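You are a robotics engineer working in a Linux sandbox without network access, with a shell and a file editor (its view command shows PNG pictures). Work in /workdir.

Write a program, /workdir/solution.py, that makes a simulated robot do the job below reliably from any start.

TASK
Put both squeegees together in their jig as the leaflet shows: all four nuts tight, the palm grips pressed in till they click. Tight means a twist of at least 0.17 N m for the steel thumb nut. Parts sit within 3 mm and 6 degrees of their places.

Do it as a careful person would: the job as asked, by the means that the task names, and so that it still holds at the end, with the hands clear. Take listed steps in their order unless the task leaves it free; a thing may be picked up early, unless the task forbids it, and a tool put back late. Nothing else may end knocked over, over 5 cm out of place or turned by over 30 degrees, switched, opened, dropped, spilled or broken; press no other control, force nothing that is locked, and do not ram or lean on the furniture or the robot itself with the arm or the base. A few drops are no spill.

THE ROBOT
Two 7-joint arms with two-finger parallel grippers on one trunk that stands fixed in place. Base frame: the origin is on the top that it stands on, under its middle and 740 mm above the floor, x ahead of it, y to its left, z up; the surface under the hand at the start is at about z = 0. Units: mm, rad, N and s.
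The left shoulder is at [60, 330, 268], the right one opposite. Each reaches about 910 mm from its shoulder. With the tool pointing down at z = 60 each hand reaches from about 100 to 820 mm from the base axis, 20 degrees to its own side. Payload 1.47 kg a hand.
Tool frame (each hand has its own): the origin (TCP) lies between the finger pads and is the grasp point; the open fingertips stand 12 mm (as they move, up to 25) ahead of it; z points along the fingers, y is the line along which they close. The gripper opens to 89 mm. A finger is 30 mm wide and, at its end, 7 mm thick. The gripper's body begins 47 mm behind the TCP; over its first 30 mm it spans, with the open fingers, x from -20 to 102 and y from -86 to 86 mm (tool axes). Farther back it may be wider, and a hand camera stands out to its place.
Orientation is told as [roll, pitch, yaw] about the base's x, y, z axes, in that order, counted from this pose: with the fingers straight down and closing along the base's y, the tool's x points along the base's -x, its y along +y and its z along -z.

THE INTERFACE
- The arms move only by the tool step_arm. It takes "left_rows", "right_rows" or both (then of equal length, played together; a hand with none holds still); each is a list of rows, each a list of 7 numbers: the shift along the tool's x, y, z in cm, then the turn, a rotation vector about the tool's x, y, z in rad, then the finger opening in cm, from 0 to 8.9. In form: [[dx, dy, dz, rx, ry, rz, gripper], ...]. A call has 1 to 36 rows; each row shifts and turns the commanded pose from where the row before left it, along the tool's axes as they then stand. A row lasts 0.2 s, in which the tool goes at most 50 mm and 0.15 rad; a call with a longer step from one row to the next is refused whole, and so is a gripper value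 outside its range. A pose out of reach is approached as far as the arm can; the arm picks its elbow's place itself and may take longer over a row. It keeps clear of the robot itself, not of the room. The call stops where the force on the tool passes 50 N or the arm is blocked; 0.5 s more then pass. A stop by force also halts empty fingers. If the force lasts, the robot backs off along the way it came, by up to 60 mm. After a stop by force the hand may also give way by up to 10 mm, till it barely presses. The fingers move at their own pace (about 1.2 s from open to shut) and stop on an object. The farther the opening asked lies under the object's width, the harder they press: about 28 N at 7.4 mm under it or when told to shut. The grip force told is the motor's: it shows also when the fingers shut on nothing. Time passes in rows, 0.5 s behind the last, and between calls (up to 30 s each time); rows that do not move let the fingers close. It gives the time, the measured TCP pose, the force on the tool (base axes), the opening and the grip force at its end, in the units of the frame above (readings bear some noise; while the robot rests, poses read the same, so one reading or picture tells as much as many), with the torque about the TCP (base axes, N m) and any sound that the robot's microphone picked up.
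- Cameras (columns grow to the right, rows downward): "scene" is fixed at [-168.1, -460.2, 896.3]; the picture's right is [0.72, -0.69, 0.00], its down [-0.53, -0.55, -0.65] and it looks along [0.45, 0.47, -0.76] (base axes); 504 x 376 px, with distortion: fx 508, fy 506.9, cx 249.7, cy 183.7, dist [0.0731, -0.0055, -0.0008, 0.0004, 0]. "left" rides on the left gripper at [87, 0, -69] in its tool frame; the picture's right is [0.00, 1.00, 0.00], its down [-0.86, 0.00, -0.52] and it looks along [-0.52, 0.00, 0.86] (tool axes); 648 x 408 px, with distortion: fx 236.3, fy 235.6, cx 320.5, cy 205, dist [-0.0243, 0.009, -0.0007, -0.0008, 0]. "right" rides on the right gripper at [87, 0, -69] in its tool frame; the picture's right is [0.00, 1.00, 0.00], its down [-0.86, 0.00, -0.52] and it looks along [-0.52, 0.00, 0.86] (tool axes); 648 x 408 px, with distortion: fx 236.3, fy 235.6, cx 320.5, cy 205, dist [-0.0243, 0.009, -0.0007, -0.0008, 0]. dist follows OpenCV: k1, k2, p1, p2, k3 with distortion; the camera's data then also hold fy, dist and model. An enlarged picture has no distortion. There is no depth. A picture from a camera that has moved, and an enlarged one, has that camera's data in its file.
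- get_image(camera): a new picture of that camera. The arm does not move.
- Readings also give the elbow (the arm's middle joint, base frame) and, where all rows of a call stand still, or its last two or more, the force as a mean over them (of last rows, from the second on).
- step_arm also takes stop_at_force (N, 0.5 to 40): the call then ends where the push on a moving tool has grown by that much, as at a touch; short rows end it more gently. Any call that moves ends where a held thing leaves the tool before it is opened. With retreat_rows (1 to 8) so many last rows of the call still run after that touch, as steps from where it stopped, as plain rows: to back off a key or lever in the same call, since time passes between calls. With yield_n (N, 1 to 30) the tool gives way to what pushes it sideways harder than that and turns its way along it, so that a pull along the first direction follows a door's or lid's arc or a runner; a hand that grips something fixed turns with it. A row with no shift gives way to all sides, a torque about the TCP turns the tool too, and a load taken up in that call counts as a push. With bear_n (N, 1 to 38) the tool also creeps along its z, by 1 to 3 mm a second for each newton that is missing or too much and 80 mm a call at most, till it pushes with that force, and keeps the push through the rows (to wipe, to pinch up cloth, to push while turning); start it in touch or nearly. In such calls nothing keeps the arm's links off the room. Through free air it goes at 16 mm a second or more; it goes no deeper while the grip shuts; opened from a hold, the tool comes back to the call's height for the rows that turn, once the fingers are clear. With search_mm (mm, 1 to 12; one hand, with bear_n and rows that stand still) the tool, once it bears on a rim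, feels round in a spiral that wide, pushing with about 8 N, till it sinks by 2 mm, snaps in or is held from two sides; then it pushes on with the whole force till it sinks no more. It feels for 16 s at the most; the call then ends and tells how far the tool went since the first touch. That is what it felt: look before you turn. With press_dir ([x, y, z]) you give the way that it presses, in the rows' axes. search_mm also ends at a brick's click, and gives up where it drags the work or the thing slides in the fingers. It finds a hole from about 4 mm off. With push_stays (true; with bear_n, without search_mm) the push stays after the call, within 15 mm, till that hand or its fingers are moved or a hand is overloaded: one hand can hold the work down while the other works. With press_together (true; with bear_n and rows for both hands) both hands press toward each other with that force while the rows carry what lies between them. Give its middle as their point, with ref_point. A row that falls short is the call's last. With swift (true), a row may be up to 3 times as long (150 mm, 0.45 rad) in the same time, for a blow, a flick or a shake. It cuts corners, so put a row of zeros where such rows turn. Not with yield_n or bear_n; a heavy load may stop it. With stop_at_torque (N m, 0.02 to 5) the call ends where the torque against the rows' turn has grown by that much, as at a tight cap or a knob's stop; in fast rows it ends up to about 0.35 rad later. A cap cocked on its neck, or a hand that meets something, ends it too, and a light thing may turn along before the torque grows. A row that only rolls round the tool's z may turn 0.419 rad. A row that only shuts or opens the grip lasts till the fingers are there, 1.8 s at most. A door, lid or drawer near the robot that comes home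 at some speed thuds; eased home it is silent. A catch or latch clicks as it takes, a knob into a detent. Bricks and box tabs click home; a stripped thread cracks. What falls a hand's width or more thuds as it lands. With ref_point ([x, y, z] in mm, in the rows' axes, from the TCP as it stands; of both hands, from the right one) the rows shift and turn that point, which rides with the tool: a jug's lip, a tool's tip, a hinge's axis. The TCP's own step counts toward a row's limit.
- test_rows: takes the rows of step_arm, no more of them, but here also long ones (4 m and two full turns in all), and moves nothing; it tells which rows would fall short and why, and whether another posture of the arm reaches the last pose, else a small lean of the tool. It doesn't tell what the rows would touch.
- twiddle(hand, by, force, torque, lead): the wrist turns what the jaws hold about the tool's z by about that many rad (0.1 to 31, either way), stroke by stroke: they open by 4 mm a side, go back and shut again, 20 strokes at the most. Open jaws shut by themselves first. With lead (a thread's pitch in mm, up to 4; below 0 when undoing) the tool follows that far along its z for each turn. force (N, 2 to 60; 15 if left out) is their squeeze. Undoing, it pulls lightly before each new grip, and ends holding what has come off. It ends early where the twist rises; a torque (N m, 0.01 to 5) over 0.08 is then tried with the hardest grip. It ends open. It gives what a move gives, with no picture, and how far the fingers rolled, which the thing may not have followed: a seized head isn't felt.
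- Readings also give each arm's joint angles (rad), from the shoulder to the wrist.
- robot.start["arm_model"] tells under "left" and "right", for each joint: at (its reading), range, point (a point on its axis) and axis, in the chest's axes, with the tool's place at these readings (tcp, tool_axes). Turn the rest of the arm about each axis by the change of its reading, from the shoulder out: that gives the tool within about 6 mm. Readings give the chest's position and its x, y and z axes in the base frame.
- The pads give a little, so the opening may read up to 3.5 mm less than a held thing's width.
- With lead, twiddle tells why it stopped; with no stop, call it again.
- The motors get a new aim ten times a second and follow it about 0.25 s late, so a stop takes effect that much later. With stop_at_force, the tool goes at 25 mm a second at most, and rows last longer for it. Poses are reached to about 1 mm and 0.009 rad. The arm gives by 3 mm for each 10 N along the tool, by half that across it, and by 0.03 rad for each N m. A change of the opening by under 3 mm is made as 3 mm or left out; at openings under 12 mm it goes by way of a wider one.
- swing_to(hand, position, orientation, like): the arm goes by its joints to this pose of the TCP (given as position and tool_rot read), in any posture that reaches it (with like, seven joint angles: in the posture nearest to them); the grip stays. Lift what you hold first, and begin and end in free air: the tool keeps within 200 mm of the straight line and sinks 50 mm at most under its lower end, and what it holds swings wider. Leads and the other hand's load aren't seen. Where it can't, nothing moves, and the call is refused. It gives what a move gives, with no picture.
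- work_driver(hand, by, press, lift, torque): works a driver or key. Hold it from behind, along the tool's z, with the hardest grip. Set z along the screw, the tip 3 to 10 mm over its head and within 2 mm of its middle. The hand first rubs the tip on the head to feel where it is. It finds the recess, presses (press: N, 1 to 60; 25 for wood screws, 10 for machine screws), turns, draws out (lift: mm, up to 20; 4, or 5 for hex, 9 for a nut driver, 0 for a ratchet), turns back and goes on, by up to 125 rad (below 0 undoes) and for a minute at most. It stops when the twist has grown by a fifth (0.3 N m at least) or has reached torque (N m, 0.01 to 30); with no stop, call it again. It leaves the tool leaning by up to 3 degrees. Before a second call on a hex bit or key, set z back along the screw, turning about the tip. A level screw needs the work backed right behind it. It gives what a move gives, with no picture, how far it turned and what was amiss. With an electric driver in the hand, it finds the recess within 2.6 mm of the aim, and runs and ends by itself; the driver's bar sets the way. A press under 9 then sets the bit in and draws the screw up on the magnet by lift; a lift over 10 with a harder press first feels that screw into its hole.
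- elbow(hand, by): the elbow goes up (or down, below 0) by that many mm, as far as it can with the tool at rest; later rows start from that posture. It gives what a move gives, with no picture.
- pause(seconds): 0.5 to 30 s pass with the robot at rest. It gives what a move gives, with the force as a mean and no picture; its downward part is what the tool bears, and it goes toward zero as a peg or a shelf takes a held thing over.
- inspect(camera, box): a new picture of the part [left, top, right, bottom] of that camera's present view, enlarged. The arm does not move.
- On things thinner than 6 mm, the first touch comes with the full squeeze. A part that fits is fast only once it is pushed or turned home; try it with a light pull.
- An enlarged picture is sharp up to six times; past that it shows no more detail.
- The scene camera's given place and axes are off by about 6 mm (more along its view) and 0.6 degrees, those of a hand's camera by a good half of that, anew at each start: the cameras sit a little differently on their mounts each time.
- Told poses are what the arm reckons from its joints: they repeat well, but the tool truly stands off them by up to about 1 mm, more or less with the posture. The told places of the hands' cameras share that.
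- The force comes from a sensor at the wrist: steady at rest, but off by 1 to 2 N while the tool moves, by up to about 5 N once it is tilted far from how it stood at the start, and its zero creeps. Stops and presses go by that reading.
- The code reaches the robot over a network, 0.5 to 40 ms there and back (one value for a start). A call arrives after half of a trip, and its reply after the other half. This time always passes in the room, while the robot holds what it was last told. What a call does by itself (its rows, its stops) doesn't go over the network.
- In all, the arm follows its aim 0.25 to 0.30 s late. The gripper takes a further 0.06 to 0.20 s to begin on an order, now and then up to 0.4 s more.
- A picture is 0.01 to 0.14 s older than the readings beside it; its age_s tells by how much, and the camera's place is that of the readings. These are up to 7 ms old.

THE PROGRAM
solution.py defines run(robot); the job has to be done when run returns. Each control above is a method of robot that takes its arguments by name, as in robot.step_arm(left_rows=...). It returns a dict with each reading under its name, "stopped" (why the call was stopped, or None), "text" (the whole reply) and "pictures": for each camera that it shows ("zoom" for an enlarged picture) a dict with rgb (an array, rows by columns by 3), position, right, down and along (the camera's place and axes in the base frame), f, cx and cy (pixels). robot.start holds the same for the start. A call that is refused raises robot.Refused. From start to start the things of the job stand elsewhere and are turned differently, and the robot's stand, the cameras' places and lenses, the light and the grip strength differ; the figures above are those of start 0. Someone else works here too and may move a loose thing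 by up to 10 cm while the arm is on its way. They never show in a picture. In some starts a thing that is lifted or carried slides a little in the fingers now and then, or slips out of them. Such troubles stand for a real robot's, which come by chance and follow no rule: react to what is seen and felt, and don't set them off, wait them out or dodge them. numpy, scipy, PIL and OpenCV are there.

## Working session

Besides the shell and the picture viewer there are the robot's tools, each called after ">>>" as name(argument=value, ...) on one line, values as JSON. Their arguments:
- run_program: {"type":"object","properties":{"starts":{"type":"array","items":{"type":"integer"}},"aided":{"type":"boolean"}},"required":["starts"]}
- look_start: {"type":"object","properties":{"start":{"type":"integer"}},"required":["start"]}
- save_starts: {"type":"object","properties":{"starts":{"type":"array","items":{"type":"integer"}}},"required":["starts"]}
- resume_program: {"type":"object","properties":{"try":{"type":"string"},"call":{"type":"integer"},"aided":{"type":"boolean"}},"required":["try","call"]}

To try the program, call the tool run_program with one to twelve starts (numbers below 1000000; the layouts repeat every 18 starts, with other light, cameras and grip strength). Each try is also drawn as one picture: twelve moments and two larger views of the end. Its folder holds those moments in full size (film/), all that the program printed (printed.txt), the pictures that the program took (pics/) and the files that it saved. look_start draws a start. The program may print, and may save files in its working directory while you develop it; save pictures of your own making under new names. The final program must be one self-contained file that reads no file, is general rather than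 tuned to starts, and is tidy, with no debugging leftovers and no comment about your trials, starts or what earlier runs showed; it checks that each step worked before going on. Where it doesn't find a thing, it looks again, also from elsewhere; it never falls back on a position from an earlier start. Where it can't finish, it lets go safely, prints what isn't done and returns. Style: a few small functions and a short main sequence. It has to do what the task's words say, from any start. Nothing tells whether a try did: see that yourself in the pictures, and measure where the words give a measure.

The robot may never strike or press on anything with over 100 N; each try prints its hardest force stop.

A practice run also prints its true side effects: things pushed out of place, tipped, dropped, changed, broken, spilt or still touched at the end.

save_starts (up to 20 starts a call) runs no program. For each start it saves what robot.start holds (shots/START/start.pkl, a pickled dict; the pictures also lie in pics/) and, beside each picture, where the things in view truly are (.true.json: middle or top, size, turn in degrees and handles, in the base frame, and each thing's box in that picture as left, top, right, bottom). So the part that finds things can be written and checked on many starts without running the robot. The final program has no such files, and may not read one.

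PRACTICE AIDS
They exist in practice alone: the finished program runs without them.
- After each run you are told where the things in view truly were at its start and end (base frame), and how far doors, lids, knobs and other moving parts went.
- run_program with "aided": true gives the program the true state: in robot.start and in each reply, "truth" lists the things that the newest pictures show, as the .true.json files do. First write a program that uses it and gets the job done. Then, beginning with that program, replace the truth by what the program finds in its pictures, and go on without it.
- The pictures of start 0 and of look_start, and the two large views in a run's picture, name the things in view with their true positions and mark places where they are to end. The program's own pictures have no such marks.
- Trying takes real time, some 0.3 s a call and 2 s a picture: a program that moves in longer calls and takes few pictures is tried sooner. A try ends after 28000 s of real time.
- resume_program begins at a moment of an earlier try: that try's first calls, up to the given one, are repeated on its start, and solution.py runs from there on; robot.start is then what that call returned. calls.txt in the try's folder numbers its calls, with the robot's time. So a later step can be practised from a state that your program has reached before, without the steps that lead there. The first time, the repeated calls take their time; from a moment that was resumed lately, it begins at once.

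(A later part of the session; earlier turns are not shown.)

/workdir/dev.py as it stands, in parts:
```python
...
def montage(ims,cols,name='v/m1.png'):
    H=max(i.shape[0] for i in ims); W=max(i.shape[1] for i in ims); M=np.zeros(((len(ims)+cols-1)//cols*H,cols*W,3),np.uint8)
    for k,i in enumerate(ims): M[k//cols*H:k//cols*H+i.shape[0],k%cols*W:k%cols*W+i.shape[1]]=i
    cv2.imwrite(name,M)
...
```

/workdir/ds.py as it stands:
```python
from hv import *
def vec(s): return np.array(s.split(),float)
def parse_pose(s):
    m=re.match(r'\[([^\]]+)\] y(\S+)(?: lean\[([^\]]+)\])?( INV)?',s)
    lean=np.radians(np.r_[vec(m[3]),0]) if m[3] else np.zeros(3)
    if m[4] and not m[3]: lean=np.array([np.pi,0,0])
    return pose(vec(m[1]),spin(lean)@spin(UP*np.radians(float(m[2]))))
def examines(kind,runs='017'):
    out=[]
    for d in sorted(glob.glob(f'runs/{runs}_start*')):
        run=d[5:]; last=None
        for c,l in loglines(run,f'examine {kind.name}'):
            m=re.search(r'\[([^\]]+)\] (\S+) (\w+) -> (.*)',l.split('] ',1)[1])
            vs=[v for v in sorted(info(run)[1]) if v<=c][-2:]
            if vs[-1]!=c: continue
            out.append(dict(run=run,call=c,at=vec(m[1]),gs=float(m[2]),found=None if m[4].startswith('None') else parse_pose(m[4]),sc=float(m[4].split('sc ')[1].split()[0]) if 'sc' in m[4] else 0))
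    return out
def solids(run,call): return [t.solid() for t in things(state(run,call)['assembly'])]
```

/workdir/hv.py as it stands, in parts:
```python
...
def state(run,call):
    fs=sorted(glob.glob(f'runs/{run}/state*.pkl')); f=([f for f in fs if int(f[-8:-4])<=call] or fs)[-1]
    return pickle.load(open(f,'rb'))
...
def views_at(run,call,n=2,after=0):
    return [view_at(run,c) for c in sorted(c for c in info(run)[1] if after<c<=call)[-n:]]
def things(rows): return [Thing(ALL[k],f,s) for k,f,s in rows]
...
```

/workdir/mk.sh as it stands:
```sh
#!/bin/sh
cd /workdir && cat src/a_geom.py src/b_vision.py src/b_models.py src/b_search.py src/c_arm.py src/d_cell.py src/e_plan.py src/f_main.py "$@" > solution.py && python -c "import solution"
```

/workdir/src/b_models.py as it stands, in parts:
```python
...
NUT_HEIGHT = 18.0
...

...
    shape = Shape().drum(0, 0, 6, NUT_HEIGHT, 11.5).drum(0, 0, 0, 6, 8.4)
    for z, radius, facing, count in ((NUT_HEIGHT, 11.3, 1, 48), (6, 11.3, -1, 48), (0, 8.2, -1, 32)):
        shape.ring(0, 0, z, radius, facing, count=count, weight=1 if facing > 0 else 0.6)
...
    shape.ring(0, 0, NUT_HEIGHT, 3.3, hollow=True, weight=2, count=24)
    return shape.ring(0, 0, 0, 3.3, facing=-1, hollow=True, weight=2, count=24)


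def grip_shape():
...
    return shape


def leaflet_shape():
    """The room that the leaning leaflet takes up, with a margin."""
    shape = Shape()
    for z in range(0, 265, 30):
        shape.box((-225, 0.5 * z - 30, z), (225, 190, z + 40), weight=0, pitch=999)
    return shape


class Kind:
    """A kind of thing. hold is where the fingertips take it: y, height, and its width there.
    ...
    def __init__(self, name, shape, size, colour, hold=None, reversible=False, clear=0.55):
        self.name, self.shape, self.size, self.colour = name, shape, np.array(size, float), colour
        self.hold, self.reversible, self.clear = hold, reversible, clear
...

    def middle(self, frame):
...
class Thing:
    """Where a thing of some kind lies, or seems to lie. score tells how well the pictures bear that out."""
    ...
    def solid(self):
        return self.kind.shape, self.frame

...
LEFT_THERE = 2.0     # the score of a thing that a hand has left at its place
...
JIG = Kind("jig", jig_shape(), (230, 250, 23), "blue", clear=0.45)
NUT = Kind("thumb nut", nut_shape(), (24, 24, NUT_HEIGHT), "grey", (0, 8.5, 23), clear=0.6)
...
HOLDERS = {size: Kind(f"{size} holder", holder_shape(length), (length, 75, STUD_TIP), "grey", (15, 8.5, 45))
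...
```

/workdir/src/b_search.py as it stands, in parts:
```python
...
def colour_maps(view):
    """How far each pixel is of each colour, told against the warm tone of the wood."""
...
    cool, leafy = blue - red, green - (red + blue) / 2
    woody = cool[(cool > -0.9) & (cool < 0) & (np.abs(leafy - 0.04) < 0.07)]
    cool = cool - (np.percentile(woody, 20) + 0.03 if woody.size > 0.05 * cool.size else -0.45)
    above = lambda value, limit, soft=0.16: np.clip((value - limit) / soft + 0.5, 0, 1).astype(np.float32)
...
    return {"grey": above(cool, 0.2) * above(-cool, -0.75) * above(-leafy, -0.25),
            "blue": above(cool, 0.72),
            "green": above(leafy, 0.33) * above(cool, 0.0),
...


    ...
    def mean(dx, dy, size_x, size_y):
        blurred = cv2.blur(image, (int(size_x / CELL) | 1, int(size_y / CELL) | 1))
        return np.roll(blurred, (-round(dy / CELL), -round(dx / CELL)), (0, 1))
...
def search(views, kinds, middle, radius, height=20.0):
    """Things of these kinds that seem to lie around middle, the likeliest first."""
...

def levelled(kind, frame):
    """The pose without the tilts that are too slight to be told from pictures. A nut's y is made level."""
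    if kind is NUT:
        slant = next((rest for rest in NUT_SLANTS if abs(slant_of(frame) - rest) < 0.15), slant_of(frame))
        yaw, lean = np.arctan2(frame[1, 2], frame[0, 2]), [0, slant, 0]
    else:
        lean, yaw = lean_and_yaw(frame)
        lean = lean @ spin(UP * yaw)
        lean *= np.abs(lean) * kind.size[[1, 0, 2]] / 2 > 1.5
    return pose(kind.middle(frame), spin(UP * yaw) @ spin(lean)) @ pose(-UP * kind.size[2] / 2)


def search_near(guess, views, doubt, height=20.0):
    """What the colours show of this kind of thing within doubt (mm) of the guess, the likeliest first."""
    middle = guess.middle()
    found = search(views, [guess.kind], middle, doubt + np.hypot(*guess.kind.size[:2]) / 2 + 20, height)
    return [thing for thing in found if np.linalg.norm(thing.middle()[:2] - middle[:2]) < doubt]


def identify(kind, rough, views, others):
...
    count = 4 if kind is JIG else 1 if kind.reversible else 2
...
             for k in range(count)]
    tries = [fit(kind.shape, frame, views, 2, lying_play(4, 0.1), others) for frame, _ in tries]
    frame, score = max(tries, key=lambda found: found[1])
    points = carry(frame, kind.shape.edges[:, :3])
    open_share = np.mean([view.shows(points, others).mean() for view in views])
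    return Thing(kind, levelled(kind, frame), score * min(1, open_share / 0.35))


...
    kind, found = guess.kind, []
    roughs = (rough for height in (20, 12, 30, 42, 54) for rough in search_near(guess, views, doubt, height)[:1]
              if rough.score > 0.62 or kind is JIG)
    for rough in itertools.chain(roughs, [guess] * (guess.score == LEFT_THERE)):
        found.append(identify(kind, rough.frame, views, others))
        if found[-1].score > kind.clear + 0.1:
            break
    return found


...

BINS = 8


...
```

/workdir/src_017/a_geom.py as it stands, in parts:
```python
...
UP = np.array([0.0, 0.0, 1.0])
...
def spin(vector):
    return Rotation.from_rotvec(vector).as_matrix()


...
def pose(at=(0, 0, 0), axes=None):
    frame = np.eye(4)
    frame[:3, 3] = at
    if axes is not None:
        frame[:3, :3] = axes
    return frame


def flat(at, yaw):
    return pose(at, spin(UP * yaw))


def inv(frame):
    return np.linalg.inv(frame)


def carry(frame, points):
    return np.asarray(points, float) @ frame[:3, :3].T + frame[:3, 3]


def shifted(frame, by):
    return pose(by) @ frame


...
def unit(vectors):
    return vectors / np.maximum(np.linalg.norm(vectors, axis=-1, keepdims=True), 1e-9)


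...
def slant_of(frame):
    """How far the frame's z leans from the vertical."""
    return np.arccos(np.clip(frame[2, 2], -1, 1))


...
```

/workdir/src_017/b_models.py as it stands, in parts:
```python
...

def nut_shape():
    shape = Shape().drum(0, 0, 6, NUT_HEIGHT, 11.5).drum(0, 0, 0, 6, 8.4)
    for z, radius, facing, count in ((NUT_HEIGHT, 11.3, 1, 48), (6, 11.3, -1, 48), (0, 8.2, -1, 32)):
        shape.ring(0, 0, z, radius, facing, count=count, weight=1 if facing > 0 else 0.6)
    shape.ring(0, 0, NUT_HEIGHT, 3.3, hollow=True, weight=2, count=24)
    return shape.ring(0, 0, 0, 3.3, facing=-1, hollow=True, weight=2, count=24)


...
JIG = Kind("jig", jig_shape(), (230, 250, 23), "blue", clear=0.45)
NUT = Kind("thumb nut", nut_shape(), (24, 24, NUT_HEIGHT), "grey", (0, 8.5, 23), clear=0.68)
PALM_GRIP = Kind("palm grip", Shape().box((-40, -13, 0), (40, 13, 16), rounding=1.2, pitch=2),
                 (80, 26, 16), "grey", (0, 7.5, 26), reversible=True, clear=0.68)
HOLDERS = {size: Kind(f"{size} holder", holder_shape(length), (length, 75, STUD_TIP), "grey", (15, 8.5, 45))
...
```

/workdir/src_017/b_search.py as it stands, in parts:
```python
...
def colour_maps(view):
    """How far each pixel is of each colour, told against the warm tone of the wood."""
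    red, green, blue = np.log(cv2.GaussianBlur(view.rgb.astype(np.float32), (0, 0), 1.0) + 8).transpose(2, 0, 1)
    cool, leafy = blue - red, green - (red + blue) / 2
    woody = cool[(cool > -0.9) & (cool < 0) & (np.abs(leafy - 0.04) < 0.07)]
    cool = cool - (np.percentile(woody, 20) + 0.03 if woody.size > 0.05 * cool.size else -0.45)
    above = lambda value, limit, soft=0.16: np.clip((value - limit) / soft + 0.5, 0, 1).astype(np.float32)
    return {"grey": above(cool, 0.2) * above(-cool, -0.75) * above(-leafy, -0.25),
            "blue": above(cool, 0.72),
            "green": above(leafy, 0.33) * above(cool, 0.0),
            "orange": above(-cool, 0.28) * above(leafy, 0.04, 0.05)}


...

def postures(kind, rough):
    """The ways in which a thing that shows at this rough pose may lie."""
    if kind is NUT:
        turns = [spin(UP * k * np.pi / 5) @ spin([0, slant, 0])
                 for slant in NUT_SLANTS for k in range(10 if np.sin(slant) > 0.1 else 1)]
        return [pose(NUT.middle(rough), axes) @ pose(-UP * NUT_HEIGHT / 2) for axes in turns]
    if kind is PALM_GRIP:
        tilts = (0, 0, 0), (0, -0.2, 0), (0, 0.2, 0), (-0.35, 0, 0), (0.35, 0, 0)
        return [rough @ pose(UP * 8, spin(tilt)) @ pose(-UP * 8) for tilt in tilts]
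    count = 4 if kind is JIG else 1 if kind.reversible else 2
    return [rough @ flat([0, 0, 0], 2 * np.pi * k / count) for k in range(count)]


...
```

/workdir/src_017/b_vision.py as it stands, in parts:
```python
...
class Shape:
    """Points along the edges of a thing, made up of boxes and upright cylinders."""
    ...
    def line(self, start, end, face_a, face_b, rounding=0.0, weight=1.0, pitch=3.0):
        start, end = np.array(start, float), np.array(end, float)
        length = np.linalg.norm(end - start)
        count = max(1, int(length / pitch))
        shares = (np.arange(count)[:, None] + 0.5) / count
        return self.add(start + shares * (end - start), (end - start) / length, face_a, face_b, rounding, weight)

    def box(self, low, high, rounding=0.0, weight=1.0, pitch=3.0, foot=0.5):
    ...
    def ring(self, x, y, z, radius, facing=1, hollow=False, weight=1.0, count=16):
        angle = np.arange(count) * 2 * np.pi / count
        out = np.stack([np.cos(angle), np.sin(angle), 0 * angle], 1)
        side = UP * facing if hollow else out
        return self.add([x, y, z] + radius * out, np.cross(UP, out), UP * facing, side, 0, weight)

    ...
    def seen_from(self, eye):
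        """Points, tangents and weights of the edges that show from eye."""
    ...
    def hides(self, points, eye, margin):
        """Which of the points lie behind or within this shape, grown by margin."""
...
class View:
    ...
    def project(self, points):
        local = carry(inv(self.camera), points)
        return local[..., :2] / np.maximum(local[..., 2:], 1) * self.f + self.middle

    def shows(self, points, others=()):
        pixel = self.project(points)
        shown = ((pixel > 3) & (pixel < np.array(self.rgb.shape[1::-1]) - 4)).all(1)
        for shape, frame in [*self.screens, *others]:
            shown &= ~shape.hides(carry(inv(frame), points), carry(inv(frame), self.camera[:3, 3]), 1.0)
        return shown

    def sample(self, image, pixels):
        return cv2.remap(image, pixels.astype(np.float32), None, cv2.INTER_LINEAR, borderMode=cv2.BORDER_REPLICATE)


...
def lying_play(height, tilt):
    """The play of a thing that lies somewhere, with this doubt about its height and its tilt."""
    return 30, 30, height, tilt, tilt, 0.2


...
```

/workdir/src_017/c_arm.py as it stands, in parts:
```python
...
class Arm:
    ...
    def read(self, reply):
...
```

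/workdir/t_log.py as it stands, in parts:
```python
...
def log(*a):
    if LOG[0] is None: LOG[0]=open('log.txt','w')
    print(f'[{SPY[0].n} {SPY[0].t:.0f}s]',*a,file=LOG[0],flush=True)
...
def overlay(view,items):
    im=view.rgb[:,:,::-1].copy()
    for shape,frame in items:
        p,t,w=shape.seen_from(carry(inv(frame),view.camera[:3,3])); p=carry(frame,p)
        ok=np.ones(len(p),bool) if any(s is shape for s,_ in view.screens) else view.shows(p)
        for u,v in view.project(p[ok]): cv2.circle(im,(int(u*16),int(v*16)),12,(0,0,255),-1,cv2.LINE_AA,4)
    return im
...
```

```bash
cd /workdir && cp -r src src_017 && python - <<'EOF'
import re
p='src/b_search.py'; s=open(p).read()
s=s.replace('''    red, green, blue = np.log(cv2.GaussianBlur(view.rgb.astype(np.float32), (0, 0), 1.0) + 8).transpose(2, 0, 1)
''','''    plain = view.tones.transpose(2, 0, 1) - 20
    red, green, blue = np.log(plain + 8)
''')
s=s.replace('''    return {"grey":''','''    glaring = above(plain[1] - plain[2], 68, 20) * (plain[0] > plain[1] - 5)     # orange in too much light
    return {"grey":''')
s=s.replace('''"orange": above(-cool, 0.28) * above(leafy, 0.04, 0.05)}''','''"orange": np.maximum(above(-cool, 0.28) * above(leafy, 0.04, 0.05), glaring)}''')
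a=s.index('def postures'); b=s.index('def levelled')
s=s[:a]+s[b:]
a=s.index('def identify')
s=s[:a]+'''def search_near(guess, views, doubt, height=20.0):
    """What the colours show of this kind of thing within doubt (mm) of the guess, the likeliest first."""
    middle = guess.middle()
    found = search(views, [guess.kind], middle, doubt + np.hypot(*guess.kind.size[:2]) / 2 + 20, height)
    return [thing for thing in found if np.linalg.norm(thing.middle()[:2] - middle[:2]) < doubt]


def identify(kind, rough, views, others):
    """The exact pose of a large thing that lies any way round at this rough one, and how well it fits the views."""
    count = 4 if kind is JIG else 1 if kind.reversible else 2
    tries = [fit(kind.shape, rough @ flat([0, 0, 0], 2 * np.pi * k / count), views, 7, lying_play(7, 0.1), others)
             for k in range(count)]
    tries = [fit(kind.shape, frame, views, 2, lying_play(4, 0.1), others) for frame, _ in tries]
    frame, score = max(tries, key=lambda found: found[1])
    points = carry(frame, kind.shape.edges[:, :3])
    open_share = np.mean([view.shows(points, others).mean() for view in views])
    return Thing(kind, levelled(kind, frame), score * min(1, open_share / 0.35))


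def recognise_large(guess, views, doubt, others):
    kind, found = guess.kind, []
    roughs = (rough for height in (20, 12, 30, 42, 54) for rough in search_near(guess, views, doubt, height)[:1]
              if rough.score > 0.62 or kind is JIG)
    for rough in itertools.chain(roughs, [guess] * (guess.score == LEFT_THERE)):
        found.append(identify(kind, rough.frame, views, others))
        if found[-1].score > kind.clear + 0.1:
            break
    return found


# ---------------------------------------------------------------- finding small things by their edges alone

BINS = 8


def edge_maps(view, centre, step, reach):
    """For a window of reach cells around the pixel centre, each step pixels wide: how near each cell lies
    to an edge. There is one map for each direction of edges, and a last one for all of them."""
    cells = np.indices((2 * reach + 1,) * 2)[::-1].transpose(1, 2, 0)
    pixels = centre + step * (cells - reach)
    tones = np.log(view.sample(cv2.GaussianBlur(view.tones, (0, 0), 0.3 * step), pixels))
    grey = tones.mean(2, keepdims=True)
    down, right = np.gradient(np.dstack([grey, 1.15 * (tones - grey)]), axis=(0, 1))
    angle = np.arctan2(2 * (right * down).sum(2), (right ** 2 - down ** 2).sum(2)) / 2
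    strength = 2 * np.sqrt((right ** 2 + down ** 2).sum(2))
    inside = ((pixels > 0) & (pixels < view.rgb.shape[1::-1])).all(2)
    normal = np.dstack([np.cos(angle), np.sin(angle)])
    crest = strength >= np.maximum(view.sample(strength, cells + normal), view.sample(strength, cells - normal))
    clear = inside * crest * strength ** 2 / (strength ** 2 + (0.03 + 2 * np.percentile(strength, 25)) ** 2)
    maps = [clear * np.cos(angle - k * np.pi / BINS) ** 8 for k in range(BINS)] + [clear]
    return np.float32([sum(share * cv2.dilate(image, cv2.getStructuringElement(cv2.MORPH_ELLIPSE, (size, size)))
                           for size, share in ((1, 0.2), (3, 0.5), (5, 0.3))) for image in maps])


def template(shape, frame, view, band, others):
    """The pixels at which the shape's edges would show, with the map and the weight of each.
    Edges at band (mm) outside of its outline count against it."""
    eye = carry(inv(frame), view.camera[:3, 3])
    points, tangents, weights = shape.seen_from(eye)
    shown = view.shows(carry(frame, points), others) if others else weights > 0
    points, tangents, weights = points[shown], tangents[shown], weights[shown] / max(weights[shown].sum(), 0.6 * weights.sum())
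    across = band * unit(np.cross(tangents, points - eye))
    beside = np.vstack([points + across, points - across])
    beside = beside[~shape.hides(beside + 60 * unit(beside - eye), eye, 0.6 * band)]
    pixels, ahead, beside = (view.project(carry(frame, spots)) for spots in (points, points + tangents, beside))
    bins = np.rint(np.arctan2(*(ahead - pixels).T[::-1]) / np.pi * BINS + BINS / 2).astype(int) % BINS
    against = np.full(len(beside), -0.6 * weights.sum() / max(1, len(beside)))
    return np.vstack([pixels, beside]), np.r_[bins, np.full(len(beside), BINS)], np.r_[weights, against]


def sweep(kind, turns, views, middle, doubt, grain, others=()):
    """Tries the thing with each of the turns at all places within doubt (mm along x, y and z) of middle.
    Returns the best place for each turn, the likeliest first."""
    ticks = [np.arange(-reach, reach + 0.1, grain * pitch) for reach, pitch in zip(doubt, (1.5, 1.5, 2.5))]
    shifts = np.stack(np.meshgrid(*ticks), -1).reshape(len(ticks[1]), -1, 3)
    frames = [pose(middle, axes) @ pose(-UP * kind.size[2] / 2) for axes in turns]
    totals = np.zeros((len(frames), *shifts.shape[:2]), np.float32)
    for view in views:
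        centre, step = view.project(middle), grain * view.f / np.linalg.norm(middle - view.camera[:3, 3])
        cells = (view.project(middle + shifts) - centre) / step
        span, margin = int(np.abs(cells).max()) + 1, int(0.6 * np.linalg.norm(kind.size) / grain) + 10
        maps, size = edge_maps(view, centre, step, span + margin), 2 * span + 1
        for frame, total in zip(frames, totals):
            pixels, bins, weights = template(kind.shape, frame, view, 5 * grain, others)
            corners = np.clip(np.rint((pixels - centre) / step).astype(int) + margin, 0, 2 * margin)
            match = np.zeros((size, size), np.float32)
            for (x, y), k, weight in zip(corners.tolist(), bins.tolist(), weights.tolist()):
                match += weight * maps[k, y:y + size, x:x + size]
            total += view.sample(match, cells + span) / len(views)
    found = [Thing(kind, shifted(frame, shifts.reshape(-1, 3)[total.argmax()]), float(total.max()))
             for frame, total in zip(frames, totals)]
    return sorted(found, key=lambda thing: -thing.score)


def recognise_small(guess, views, doubt, others):
    kind, middle = guess.kind, np.maximum(guess.middle(), [-np.inf, -np.inf, 18])
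    if kind is NUT:
        turns = [spin(UP * k * np.pi / 12) @ spin([0, slant, 0])
                 for slant in NUT_SLANTS for k in range(24 if np.sin(slant) > 0.1 else 1)]
        roughs = sweep(kind, turns, views, middle, (doubt, doubt, 12), 0.5)
    else:
        turns = [spin(UP * k * np.pi / 30) @ spin([0, pitch, 0]) for k in range(30) for pitch in (-0.2, 0, 0.2)]
        rough = sweep(kind, turns, views, middle, (doubt, doubt, 12), 1.0)[0]
        turns = [rough.frame[:3, :3] @ spin(np.multiply(steps, [0.12, 0.06, 0.025]))
                 for steps in itertools.product(range(-2, 3), repeat=3)]
        roughs = sweep(kind, turns, views, rough.middle(), (3.75, 3.75, 6.25), 0.5)
    found = []
    for rough in roughs[:3] + [guess] * (guess.score == LEFT_THERE):
        frame, share = fit(kind.shape, rough.frame, views, 1.5, lying_play(3, 0.1), others)
        match = sweep(kind, [frame[:3, :3]], views, kind.middle(frame), (0, 0, 0), 0.5, others)[0].score
        found.append(Thing(kind, levelled(kind, frame), match + share / 2))
    return found


def recognise(guess, views, doubt, others):
    """The thing that two close views show near the guess, or None."""
    found = (recognise_small if guess.kind.small else recognise_large)(guess, views, doubt, others)
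    return max((thing for thing in found if thing.score > guess.kind.clear), key=lambda thing: thing.score, default=None)
'''
open(p,'w').write(s)

p='src/b_models.py'; s=open(p).read()
s=s.replace('''def leaflet_shape():''','''def grip_shape():
    shape = Shape().box((-40, -13, 0), (40, 13, 16), rounding=1.2, pitch=2)
    for rib, side in itertools.product(np.arange(-4.5, 5) * 7.4, (-1.4, 1.4)):
        shape.line((rib + side, -10, 16.3), (rib + side, 10, 16.3), UP, UP, weight=0.25, pitch=4)
    return shape


def leaflet_shape():''')
s=s.replace('''PALM_GRIP = Kind("palm grip", Shape().box((-40, -13, 0), (40, 13, 16), rounding=1.2, pitch=2),
                 (80, 26, 16), "grey", (0, 7.5, 26), reversible=True, clear=0.68)''','''PALM_GRIP = Kind("palm grip", grip_shape(), (80, 26, 16), "grey", (0, 7.5, 26), reversible=True, clear=0.6)''')
s=s.replace('''(0, 8.5, 23), clear=0.68)''','''(0, 8.5, 23), clear=0.6)''')
s=s.replace('''        self.hold, self.reversible, self.clear = hold, reversible, clear
''','''        self.hold, self.reversible, self.clear = hold, reversible, clear
        self.small = size[0] < 100
''')
s=s.replace('''    shape.ring(0, 0, NUT_HEIGHT, 3.3, hollow=True, weight=2, count=24)
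''','''    for angle in np.arange(12) * np.pi / 6:
        out = spin(UP * angle)[0]
        shape.line(11.5 * out + 7 * UP, 11.5 * out + 17 * UP, out, out, weight=KNURL, pitch=2)
    shape.ring(0, 0, NUT_HEIGHT, 3.3, hollow=True, weight=2, count=24)
''').replace('def nut_shape():','def nut_shape(KNURL=0.5):')
open(p,'w').write(s)
EOF
cat > m5.py <<'EOF'
from ds import *
import sys,time
kind={'n':NUT,'g':PALM_GRIP}[sys.argv[1]]; runs=sys.argv[2]
E=examines(kind,runs)
if len(sys.argv)>3: E=E[int(sys.argv[3])::2]
_fit=fit; LAST=[]
def fit(*a,**k):
    r=_fit(*a,**k); LAST.append(r[1]); return r
import dev; dev.fit=fit
for e in E:
    t0=time.time(); vs=views_at(e['run'],e['call']); LAST.clear()
    st=state(e['run'],e['call']); g=[x for x in things(st['guesses']) if x.kind is kind and np.abs(x.middle()-e['at']).max()<1]
    guess=g[0] if g else Thing(kind,flat(e['at']-UP*kind.size[2]/2,0),e['gs'] if e['gs']<1.5 else 1)
    F=recognise_small(guess,vs,22,solids(e['run'],e['call'])); k=int(np.argmax([f.score for f in F])); t=F[k]
    d='' if e['found'] is None else f"d{(t.middle()-kind.middle(e['found'])).round(1)} a{np.degrees(np.arccos(min(1,t.frame[:3,2]@e['found'][:3,2]))):.0f} old {e['sc']}"
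    print(e['run'][-3:],e['call'],f"g{e['gs']:.2f} sc {t.score:.2f} fit {LAST[k]:.2f} k{k} sl {np.degrees(slant_of(t.frame)):.0f} {t.middle().round()}",d,f'{time.time()-t0:.1f}s' if e is E[0] else '',flush=True)
EOF
(python m5.py n 017 0 > v/n0.txt 2>&1 &  python m5.py n 017 1 > v/n1.txt 2>&1; wait); cat v/n0.txt v/n1.txt | sort -k5,5 | cut -c1-110
```

```text
182 522 g2.00 sc 0.04 fit 0.09 k0 sl 63 [334.  88.   7.]  
194 526 g0.99 sc 0.23 fit 0.23 k1 sl 63 [152. 299.  30.]  
197 662 g0.99 sc 0.36 fit 0.36 k0 sl 63 [ 377. -291.   19.]  
197 526 g2.00 sc 0.37 fit 0.42 k1 sl 63 [ 232. -340.   23.]  
182 1057 g0.58 sc 0.51 fit 0.55 k0 sl 63 [279.  65.  15.]  
195 728 g0.53 sc 0.52 fit 0.57 k0 sl 63 [ 210. -323.   22.]  
195 797 g0.52 sc 0.53 fit 0.54 k0 sl 63 [ 198. -287.   22.]  
182 1052 g0.58 sc 0.54 fit 0.63 k2 sl 63 [220.  50.  30.]  
182 926 g0.63 sc 0.54 fit 0.59 k1 sl 63 [ 250. -138.   29.]  
182 966 g0.55 sc 0.54 fit 0.58 k0 sl 63 [ 256. -372.   28.]  
182 1012 g0.52 sc 0.56 fit 0.58 k0 sl 63 [ 255. -128.   17.]  
195 780 g0.52 sc 0.56 fit 0.56 k0 sl 63 [ 203. -327.   10.]  
195 739 g0.49 sc 0.59 fit 0.62 k0 sl 63 [206. -88.  18.]  
195 744 g0.48 sc 0.60 fit 0.63 k1 sl 63 [206. -55.  18.]  
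182 971 g0.55 sc 0.62 fit 0.62 k0 sl 63 [ 256. -319.   29.]  
195 657 g0.65 sc 0.63 fit 0.64 k0 sl 63 [208. -62.  22.]  
195 775 g0.55 sc 0.66 fit 0.66 k2 sl 63 [207. -80.  21.]  
182 1045 g0.61 sc 0.69 fit 0.69 k0 sl 63 [ 258. -129.   23.]  
182 568 g0.95 sc 0.69 fit 0.65 k0 sl 63 [ 406. -412.   19.]  
194 622 g0.66 sc 0.69 fit 0.68 k0 sl 63 [258. -30.  24.]  
182 558 g2.00 sc 0.70 fit 0.64 k0 sl 63 [ 406. -412.   19.]  
197 577 g0.99 sc 0.71 fit 0.68 k0 sl 90 [393. 270.  20.] d[2.2 0.9 4.6] a3 old 0.69 
197 606 g0.99 sc 0.72 fit 0.68 k0 sl 90 [394. 270.  19.] d[-0.3 -0.1 -1.1] a1 old 0.72 
195 586 g2.00 sc 0.73 fit 0.68 k0 sl 90 [ 342. -367.   20.] d[ 0.5 -0.4  1.6] a2 old 0.69 
182 957 g0.64 sc 0.74 fit 0.69 k0 sl 63 [ 258. -128.   24.]  
182 532 g0.98 sc 0.75 fit 0.71 k0 sl 180 [361. 186.  16.] d[-0.   0.  -0.1] a0 old 0.74 
197 559 g2.00 sc 0.75 fit 0.68 k0 sl 90 [393. 270.  20.] d[ 0.   0.1 -0.1] a0 old 0.69 
197 591 g0.99 sc 0.75 fit 0.72 k0 sl 90 [394. 270.  20.] d[0.2 0.2 0.8] a0 old 0.73 
195 397 g0.95 sc 0.76 fit 0.73 k0 sl 0 [163. 367.  16.] d[-0.  -0.1 -0.1] a0 old 0.75 
197 494 g0.99 sc 0.76 fit 0.71 k0 sl 0 [ 250. -360.   16.] d[0. 0. 0.] a0 old 0.74 
182 761 g0.89 sc 0.77 fit 0.71 k0 sl 90 [197. 299.  12.] d[-0.2  0.1 -0.3] a0 old 0.73 
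182 802 g0.99 sc 0.77 fit 0.74 k0 sl 90 [196. 299.  11.] d[-0.1  0.1 -0.2] a0 old 0.77 
197 404 g0.99 sc 0.78 fit 0.75 k0 sl 0 [ 250. -360.   16.] d[-0.1  0.1 -0.2] a0 old 0.77 
197 536 g0.98 sc 0.78 fit 0.71 k0 sl 180 [ 226. -333.   16.] d[-0.3  0.  -0.2] a0 old 0.75 
182 706 g2.00 sc 0.79 fit 0.83 k0 sl 0 [ 390. -413.   17.] d[ 0.1 -0.  -0.2] a0 old 0.86 
182 859 g0.99 sc 0.80 fit 0.77 k0 sl 90 [388. 174.  21.] d[ 0.  -0.  -0.2] a0 old 0.81 
197 419 g0.99 sc 0.80 fit 0.76 k0 sl 0 [ 250. -360.   17.] d[0.1 0.1 0. ] a0 old 0.8 
197 449 g0.99 sc 0.80 fit 0.75 k0 sl 0 [ 250. -360.   16.] d[-0.   0.1 -0.1] a0 old 0.78 
197 624 g0.99 sc 0.80 fit 0.73 k0 sl 90 [394. 270.  20.] d[-0.1  0.  -0.6] a1 old 0.76 
197 647 g2.00 sc 0.80 fit 0.75 k0 sl 0 [ 384. -311.   17.] d[ 0.   0.  -0.1] a0 old 0.78 
185 448 g0.95 sc 0.81 fit 0.78 k0 sl 0 [ 250. -461.   15.] d[-0.  -0.1 -0.1] a0 old 0.81 
197 464 g0.99 sc 0.81 fit 0.74 k0 sl 0 [ 250. -360.   17.] d[ 0.1 -0.1 -0. ] a0 old 0.78 
197 511 g0.99 sc 0.81 fit 0.76 k0 sl 0 [ 250. -360.   16.] d[ 0.  -0.1 -0. ] a0 old 0.8 
185 569 g0.91 sc 0.82 fit 0.80 k0 sl 0 [126. 191.   6.] d[ 0.1 -0.1 -0.2] a0 old 0.81 
194 723 g0.99 sc 0.82 fit 0.75 k0 sl 0 [125. 233.   8.] d[ 0.  -0.2  0.1] a0 old 0.79 
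195 561 g0.82 sc 0.82 fit 0.74 k0 sl 90 [ 144. -453.   11.] d[ 0.1  0.  -0.2] a0 old 0.76 
187 609 g0.89 sc 0.83 fit 0.80 k0 sl 0 [176. 290.  17.] d[ 0. -0.  0.] a0 old 0.85 
197 672 g0.98 sc 0.83 fit 0.81 k0 sl 0 [ 310. -315.   17.] d[ 0.  -0.  -0.1] a0 old 0.85 
181 550 g0.92 sc 0.84 fit 0.80 k0 sl 0 [263. 441.  18.] d[0.1 0.  0. ] a0 old 0.85 
182 477 g0.97 sc 0.84 fit 0.79 k0 sl 90 [ 266. -578.   11.] d[ 0.  -0.1  0.1] a0 old 0.81 
182 579 g0.92 sc 0.84 fit 0.76 k0 sl 0 [107. 188.   9.] d[ 0.1  0.  -0.2] a0 old 0.8 
182 841 g2.00 sc 0.84 fit 0.77 k0 sl 90 [388. 174.  20.] d[ 0. -0. -0.] a0 old 0.8 
185 524 g2.00 sc 0.84 fit 0.79 k0 sl 0 [ 391. -417.   14.] d[ 0.1 -0.1 -0. ] a0 old 0.84 
194 671 g0.64 sc 0.84 fit 0.78 k0 sl 0 [125. 233.   8.] d[-0.1 -0.   0. ] a0 old 0.82 
197 389 g0.99 sc 0.84 fit 0.77 k0 sl 0 [ 250. -360.   17.] d[-0.2  0.  -0.1] a0 old 0.8 
197 479 g0.99 sc 0.84 fit 0.79 k0 sl 0 [ 250. -360.   17.] d[0. 0. 0.] a0 old 0.83 
197 739 g2.00 sc 0.84 fit 0.80 k0 sl 0 [ 388. -314.   17.] d[-0.  -0.1  0.1] a0 old 0.84 
181 501 g0.95 sc 0.85 fit 0.81 k0 sl 0 [ 250. -160.   18.] d[ 0.1 -0.2  0.1] a0 old 0.85 
197 434 g0.99 sc 0.85 fit 0.77 k0 sl 0 [ 250. -360.   16.] d[-0.1  0.1 -0.1] a0 old 0.79 
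197 787 g0.93 sc 0.85 fit 0.79 k0 sl 0 [255. 374.  17.] d[ 0. -0. -0.] a0 old 0.82 
181 370 g0.98 sc 0.86 fit 0.78 k0 sl 0 [252. 586.  17.] d[0.  0.  0.1] a0 old 0.82 0.9s
187 517 g0.90 sc 0.86 fit 0.79 k0 sl 0 [165. 366.  17.] d[-0.3 -0.1 -0.2] a0 old 0.83 
187 647 g2.00 sc 0.86 fit 0.82 k0 sl 0 [338. 225.  17.] d[ 0.  -0.  -0.2] a0 old 0.86 
194 488 g0.90 sc 0.86 fit 0.78 k0 sl 0 [174. 315.   7.] d[-0.1 -0.1 -0.2] a0 old 0.81 
197 373 g0.94 sc 0.86 fit 0.80 k0 sl 0 [ 250. -360.   16.] d[-0.  -0.  -0.1] a0 old 0.84 
196 477 g2.00 sc 0.87 fit 0.81 k0 sl 0 [ 118. -192.    9.] d[-0.2 -0.  -0.2] a0 old 0.86 
181 450 g0.96 sc 0.88 fit 0.76 k0 sl 0 [  61. -203.    9.] d[-0.1 -0.1 -0.1] a0 old 0.8 0.9s
185 609 g0.90 sc 0.88 fit 0.82 k0 sl 0 [177. 206.   7.] d[-0.2  0.1 -0.3] a0 old 0.84 
187 369 g0.95 sc 0.88 fit 0.78 k0 sl 0 [  35. -458.    9.] d[-0. -0. -0.] a0 old 0.83 
195 483 g0.93 sc 0.88 fit 0.80 k0 sl 0 [ 200. -367.   17.] d[ 0.1 -0.1  0. ] a0 old 0.85 
195 518 g2.00 sc 0.88 fit 0.82 k3 sl 0 [ 340. -365.   17.] d[ 0.1 -0.   0.1] a0 old 0.87 
185 491 g0.92 sc 0.89 fit 0.84 k0 sl 0 [  84. -498.    7.] d[-0.   0.  -0.2] a0 old 0.88 
187 470 g2.00 sc 0.89 fit 0.81 k0 sl 0 [ 338. -364.   17.] d[ 0.  -0.2 -0.1] a0 old 0.87 
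187 556 g2.00 sc 0.89 fit 0.84 k3 sl 0 [338. 226.  17.] d[ 0.1 -0.   0.1] a0 old 0.87 
195 616 g2.00 sc 0.89 fit 0.81 k0 sl 0 [336. 223.  16.] d[ 0.  -0.1 -0.1] a0 old 0.85 
182 498 g2.00 sc 0.90 fit 0.84 k0 sl 0 [380. 172.  16.] d[-0.  0. -0.] a0 old 0.88 
182 879 g2.00 sc 0.90 fit 0.78 k0 sl 0 [382. 173.  17.] d[-0.1  0.1 -0. ] a0 old 0.83 
196 604 g0.91 sc 0.90 fit 0.83 k0 sl 0 [250. -60.  17.] d[-0.   0.  -0.2] a0 old 0.89 
197 718 g0.93 sc 0.90 fit 0.78 k0 sl 0 [ 105. -425.    9.] d[-0.1  0.  -0. ] a0 old 0.82 
182 671 g0.91 sc 0.91 fit 0.83 k0 sl 0 [ 255. -426.   17.] d[-0.  0. -0.] a0 old 0.87 
187 434 g0.91 sc 0.91 fit 0.81 k0 sl 0 [ 216. -388.   17.] d[ 0.  -0.1  0. ] a0 old 0.87 
194 538 g0.94 sc 0.91 fit 0.82 k0 sl 0 [186. 253.  10.] d[-0.1  0.1 -0.2] a0 old 0.87 
194 581 g0.89 sc 0.91 fit 0.79 k0 sl 0 [ 250. -360.   17.] d[ 0.1 -0.   0. ] a0 old 0.83 
187 393 g2.00 sc 0.92 fit 0.83 k3 sl 0 [ 338. -363.   17.] d[ 0.1 -0.  -0. ] a0 old 0.87 
194 429 g2.00 sc 0.92 fit 0.85 k3 sl 0 [ 390. -314.   18.] d[ 0.  -0.  -0.1] a0 old 0.89 
196 379 g0.98 sc 0.92 fit 0.82 k0 sl 0 [ 71. 671.   9.] d[-0.  -0.1 -0.1] a0 old 0.86 
196 510 g2.00 sc 0.92 fit 0.85 k3 sl 0 [391. 574.  17.] d[-0.  0. -0.] a0 old 0.89 
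194 766 g2.00 sc 0.93 fit 0.82 k0 sl 0 [391. 276.  15.] d[ 0. -0. -0.] a0 old 0.85 
182 620 g2.00 sc 0.94 fit 0.85 k0 sl 0 [383. 176.  17.] d[ 0.1 -0.   0.1] a0 old 0.9 
195 436 g2.00 sc 0.94 fit 0.84 k0 sl 0 [340. 226.  16.] d[ 0.   0.  -0.1] a0 old 0.88 
196 430 g0.95 sc 0.94 fit 0.86 k0 sl 0 [ 116. -191.    9.] d[ 0.   0.1 -0.3] a0 old 0.91 
196 558 g0.95 sc 0.94 fit 0.84 k0 sl 0 [ 83. 520.   9.] d[ 0.   0.  -0.1] a0 old 0.88 
194 389 g0.96 sc 0.96 fit 0.82 k0 sl 0 [ 163. -373.    9.] d[-0.1  0.  -0. ] a0 old 0.87 
```

```bash
cd /workdir && python - <<'EOF'
p='src/b_search.py'; s=open(p).read()
s=s.replace('def template(shape, frame, view, band, others):','def template(shape, frame, view, band):')
s=s.replace('''    shown = view.shows(carry(frame, points), others) if others else weights > 0
    points, tangents, weights = points[shown], tangents[shown], weights[shown] / max(weights[shown].sum(), 0.6 * weights.sum())
''','')
s=s.replace('''    against = np.full(len(beside), -0.6 * weights.sum() / max(1, len(beside)))
    return np.vstack([pixels, beside]), np.r_[bins, np.full(len(beside), BINS)], np.r_[weights, against]''','''    against = np.full(len(beside), -0.6 / max(1, len(beside)))
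    return np.vstack([pixels, beside]), np.r_[bins, np.full(len(beside), BINS)], np.r_[weights / weights.sum(), against]''')
s=s.replace('doubt, grain, others=()):','doubt, grain):').replace('5 * grain, others)','5 * grain)').replace('(0, 0, 0), 0.5, others)','(0, 0, 0), 0.5)')
open(p,'w').write(s)
s=open('m5.py').read()
s=s.replace("import dev; dev.fit=fit","""import dev; dev.fit=fit
_sw=sweep; SW=[]
def sweep(*a,**k):
    r=_sw(*a,**k); SW.append(r[0].score); return r
dev.sweep=sweep""").replace("LAST.clear()","LAST.clear(); SW.clear()").replace("fit {LAST[k]:.2f} k{k}","fit {LAST[k]:.2f} m {t.score-LAST[k]/2:.2f} sw {SW[kind is not NUT]:.2f} k{k}")
open('m5.py','w').write(s)
EOF
(python m5.py n 017 0 > v/n0.txt 2>&1 &  python m5.py n 017 1 > v/n1.txt 2>&1; wait); cat v/n0.txt v/n1.txt | sort -k5,5 | cut -c1-120 | sed -n 5,34p; python m5.py g 017
```

```text
182 1057 g0.58 sc 0.51 fit 0.55 m 0.24 sw 0.23 k0 sl 63 [279.  65.  15.]  
195 739 g0.49 sc 0.51 fit 0.62 m 0.20 sw 0.15 k0 sl 63 [206. -88.  18.]  
195 728 g0.53 sc 0.52 fit 0.57 m 0.23 sw 0.21 k0 sl 63 [ 210. -323.   22.]  
195 797 g0.52 sc 0.53 fit 0.54 m 0.26 sw 0.18 k0 sl 63 [ 198. -287.   22.]  
182 1052 g0.58 sc 0.54 fit 0.63 m 0.22 sw 0.25 k2 sl 63 [220.  50.  30.]  
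182 966 g0.55 sc 0.54 fit 0.58 m 0.25 sw 0.28 k0 sl 63 [ 256. -372.   28.]  
182 926 g0.63 sc 0.55 fit 0.59 m 0.25 sw 0.24 k1 sl 63 [ 250. -138.   29.]  
195 657 g0.65 sc 0.55 fit 0.64 m 0.23 sw 0.16 k0 sl 63 [208. -62.  22.]  
195 744 g0.48 sc 0.56 fit 0.68 m 0.23 sw 0.16 k0 sl 63 [208. -77.  21.]  
195 780 g0.52 sc 0.56 fit 0.56 m 0.27 sw 0.21 k0 sl 63 [ 203. -327.   10.]  
182 1012 g0.52 sc 0.58 fit 0.58 m 0.29 sw 0.21 k0 sl 63 [ 255. -128.   17.]  
195 775 g0.55 sc 0.59 fit 0.66 m 0.26 sw 0.21 k2 sl 63 [207. -80.  21.]  
182 971 g0.55 sc 0.62 fit 0.62 m 0.31 sw 0.28 k0 sl 63 [ 256. -319.   29.]  
182 1045 g0.61 sc 0.64 fit 0.69 m 0.29 sw 0.22 k0 sl 63 [ 258. -129.   23.]  
182 957 g0.64 sc 0.65 fit 0.69 m 0.30 sw 0.20 k0 sl 63 [ 258. -128.   24.]  
194 622 g0.66 sc 0.65 fit 0.68 m 0.31 sw 0.27 k0 sl 63 [258. -30.  24.]  
182 568 g0.95 sc 0.69 fit 0.65 m 0.37 sw 0.33 k0 sl 63 [ 406. -412.   19.]  
182 558 g2.00 sc 0.70 fit 0.64 m 0.38 sw 0.29 k0 sl 63 [ 406. -412.   19.]  
197 577 g0.99 sc 0.71 fit 0.68 m 0.37 sw 0.32 k0 sl 90 [393. 270.  20.] d[2.2 0.9 4.6] a3 old 0.69 
197 606 g0.99 sc 0.72 fit 0.68 m 0.38 sw 0.35 k0 sl 90 [394. 270.  19.] d[-0.3 -0.1 -1.1] a1 old 0.72 
195 586 g2.00 sc 0.73 fit 0.68 m 0.39 sw 0.36 k0 sl 90 [ 342. -367.   20.] d[ 0.5 -0.4  1.6] a2 old 0.69 
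182 532 g0.98 sc 0.75 fit 0.71 m 0.39 sw 0.39 k0 sl 180 [361. 186.  16.] d[-0.   0.  -0.1] a0 old 0.74 
197 559 g2.00 sc 0.75 fit 0.68 m 0.41 sw 0.34 k0 sl 90 [393. 270.  20.] d[ 0.   0.1 -0.1] a0 old 0.69 
197 591 g0.99 sc 0.75 fit 0.72 m 0.39 sw 0.35 k0 sl 90 [394. 270.  20.] d[0.2 0.2 0.8] a0 old 0.73 
195 397 g0.95 sc 0.76 fit 0.73 m 0.39 sw 0.38 k0 sl 0 [163. 367.  16.] d[-0.  -0.1 -0.1] a0 old 0.75 
197 494 g0.99 sc 0.76 fit 0.71 m 0.40 sw 0.39 k0 sl 0 [ 250. -360.   16.] d[0. 0. 0.] a0 old 0.74 
182 761 g0.89 sc 0.77 fit 0.71 m 0.42 sw 0.35 k0 sl 90 [197. 299.  12.] d[-0.2  0.1 -0.3] a0 old 0.73 
182 802 g0.99 sc 0.77 fit 0.74 m 0.40 sw 0.35 k0 sl 90 [196. 299.  11.] d[-0.1  0.1 -0.2] a0 old 0.77 
197 404 g0.99 sc 0.78 fit 0.75 m 0.41 sw 0.40 k0 sl 0 [ 250. -360.   16.] d[-0.1  0.1 -0.2] a0 old 0.77 
197 536 g0.98 sc 0.78 fit 0.71 m 0.43 sw 0.38 k0 sl 180 [ 226. -333.   16.] d[-0.3  0.  -0.2] a0 old 0.75 
181 593 g0.95 sc 0.94 fit 0.79 m 0.54 sw 0.49 k0 sl 0 [262. -83.  17.] d[ 0.1 -0.   0.1] a0 old 0.72 1.5s
181 641 g0.90 sc 1.08 fit 0.88 m 0.64 sw 0.57 k1 sl 7 [184. 630.  13.] d[0.3 0.2 0.6] a0 old 0.89 
185 659 g0.93 sc 0.66 fit 0.62 m 0.35 sw 0.31 k1 sl 7 [ 264. -370.   18.] d[ 2.7 -0.1  3.5] a7 old 0.79 
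185 707 g0.80 sc 0.73 fit 0.63 m 0.42 sw 0.40 k0 sl 8 [184.  91.  16.] d[-0.4  0.4 -0.2] a19 old 0.79 
185 773 g2.00 sc 0.99 fit 0.87 m 0.55 sw 0.54 k1 sl 7 [185.  89.  11.] d[ 0.3 -0.2 -0.8] a1 old 0.83 
185 826 g2.00 sc 0.75 fit 0.74 m 0.38 sw 0.31 k1 sl 7 [ 452. -120.   46.] d[0.1 0.  0.2] a7 old 0.82 
185 837 g0.99 sc 0.56 fit 0.57 m 0.27 sw 0.25 k1 sl 14 [ 453. -116.   41.]  
185 898 g0.46 sc 0.43 fit 0.62 m 0.12 sw 0.13 k2 sl 8 [ 603. -294.   10.]  
185 926 g0.38 sc 0.39 fit 0.59 m 0.10 sw 0.16 k2 sl 5 [ 537. -269.   12.]  
187 701 g0.92 sc 1.12 fit 0.89 m 0.67 sw 0.60 k2 sl 0 [ 203. -311.   16.] d[0. 0. 0.] a0 old 0.95 
187 778 g0.99 sc 1.15 fit 0.90 m 0.70 sw 0.60 k0 sl 0 [ 203. -311.   16.] d[ 0.1 -0.1  0. ] a0 old 0.95 
187 902 g0.83 sc 1.03 fit 0.80 m 0.64 sw 0.58 k0 sl 9 [150. 113.  15.] d[ 0.1 -0.4 -0.1] a8 old 0.76 
194 812 g0.90 sc 0.95 fit 0.79 m 0.56 sw 0.51 k1 sl 0 [ 251. -246.   14.] d[0.1 0.1 0.2] a0 old 0.75 
194 884 g0.55 sc 1.04 fit 0.81 m 0.64 sw 0.54 k1 sl 0 [129. 186.  10.] d[0.3 0.  0.5] a0 old 0.8 
196 649 g0.99 sc 0.88 fit 0.77 m 0.49 sw 0.43 k2 sl 0 [250.  55.  16.] d[-0.1  0.  -0.3] a0 old 0.74 
196 691 g0.89 sc 0.86 fit 0.72 m 0.50 sw 0.48 k1 sl 0 [243. 461.  15.] d[-0.6 -0.8 -2.1] a0 old 0.74 
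```

```bash
cd /workdir && cat > m6.py <<'EOF'
from ds import *
import sys
ims=[]
for e in examines(PALM_GRIP,'017'):
    if (e['run'][-3:],e['call']) in (('185',659),('185',707),('185',826)):
        vs=views_at(e['run'],e['call']); guess=Thing(PALM_GRIP,flat(e['at']-UP*8,0),1)
        t=max(recognise_small(guess,vs,22,solids(e['run'],e['call'])),key=lambda t:t.score)
        for v in vs:
            px=v.project(t.corners(10)); lo=np.maximum(px.min(0),0).astype(int); hi=px.max(0).astype(int)
            crop=lambda im,s:im[lo[1]*s:hi[1]*s,lo[0]*s:hi[0]*s]
            ims.append(cv2.resize(crop(overlay(v,[t.solid()],2),2),(640,330),interpolation=cv2.INTER_AREA))
montage(ims,2)
EOF
python m6.py
```

```text
(no output)
```

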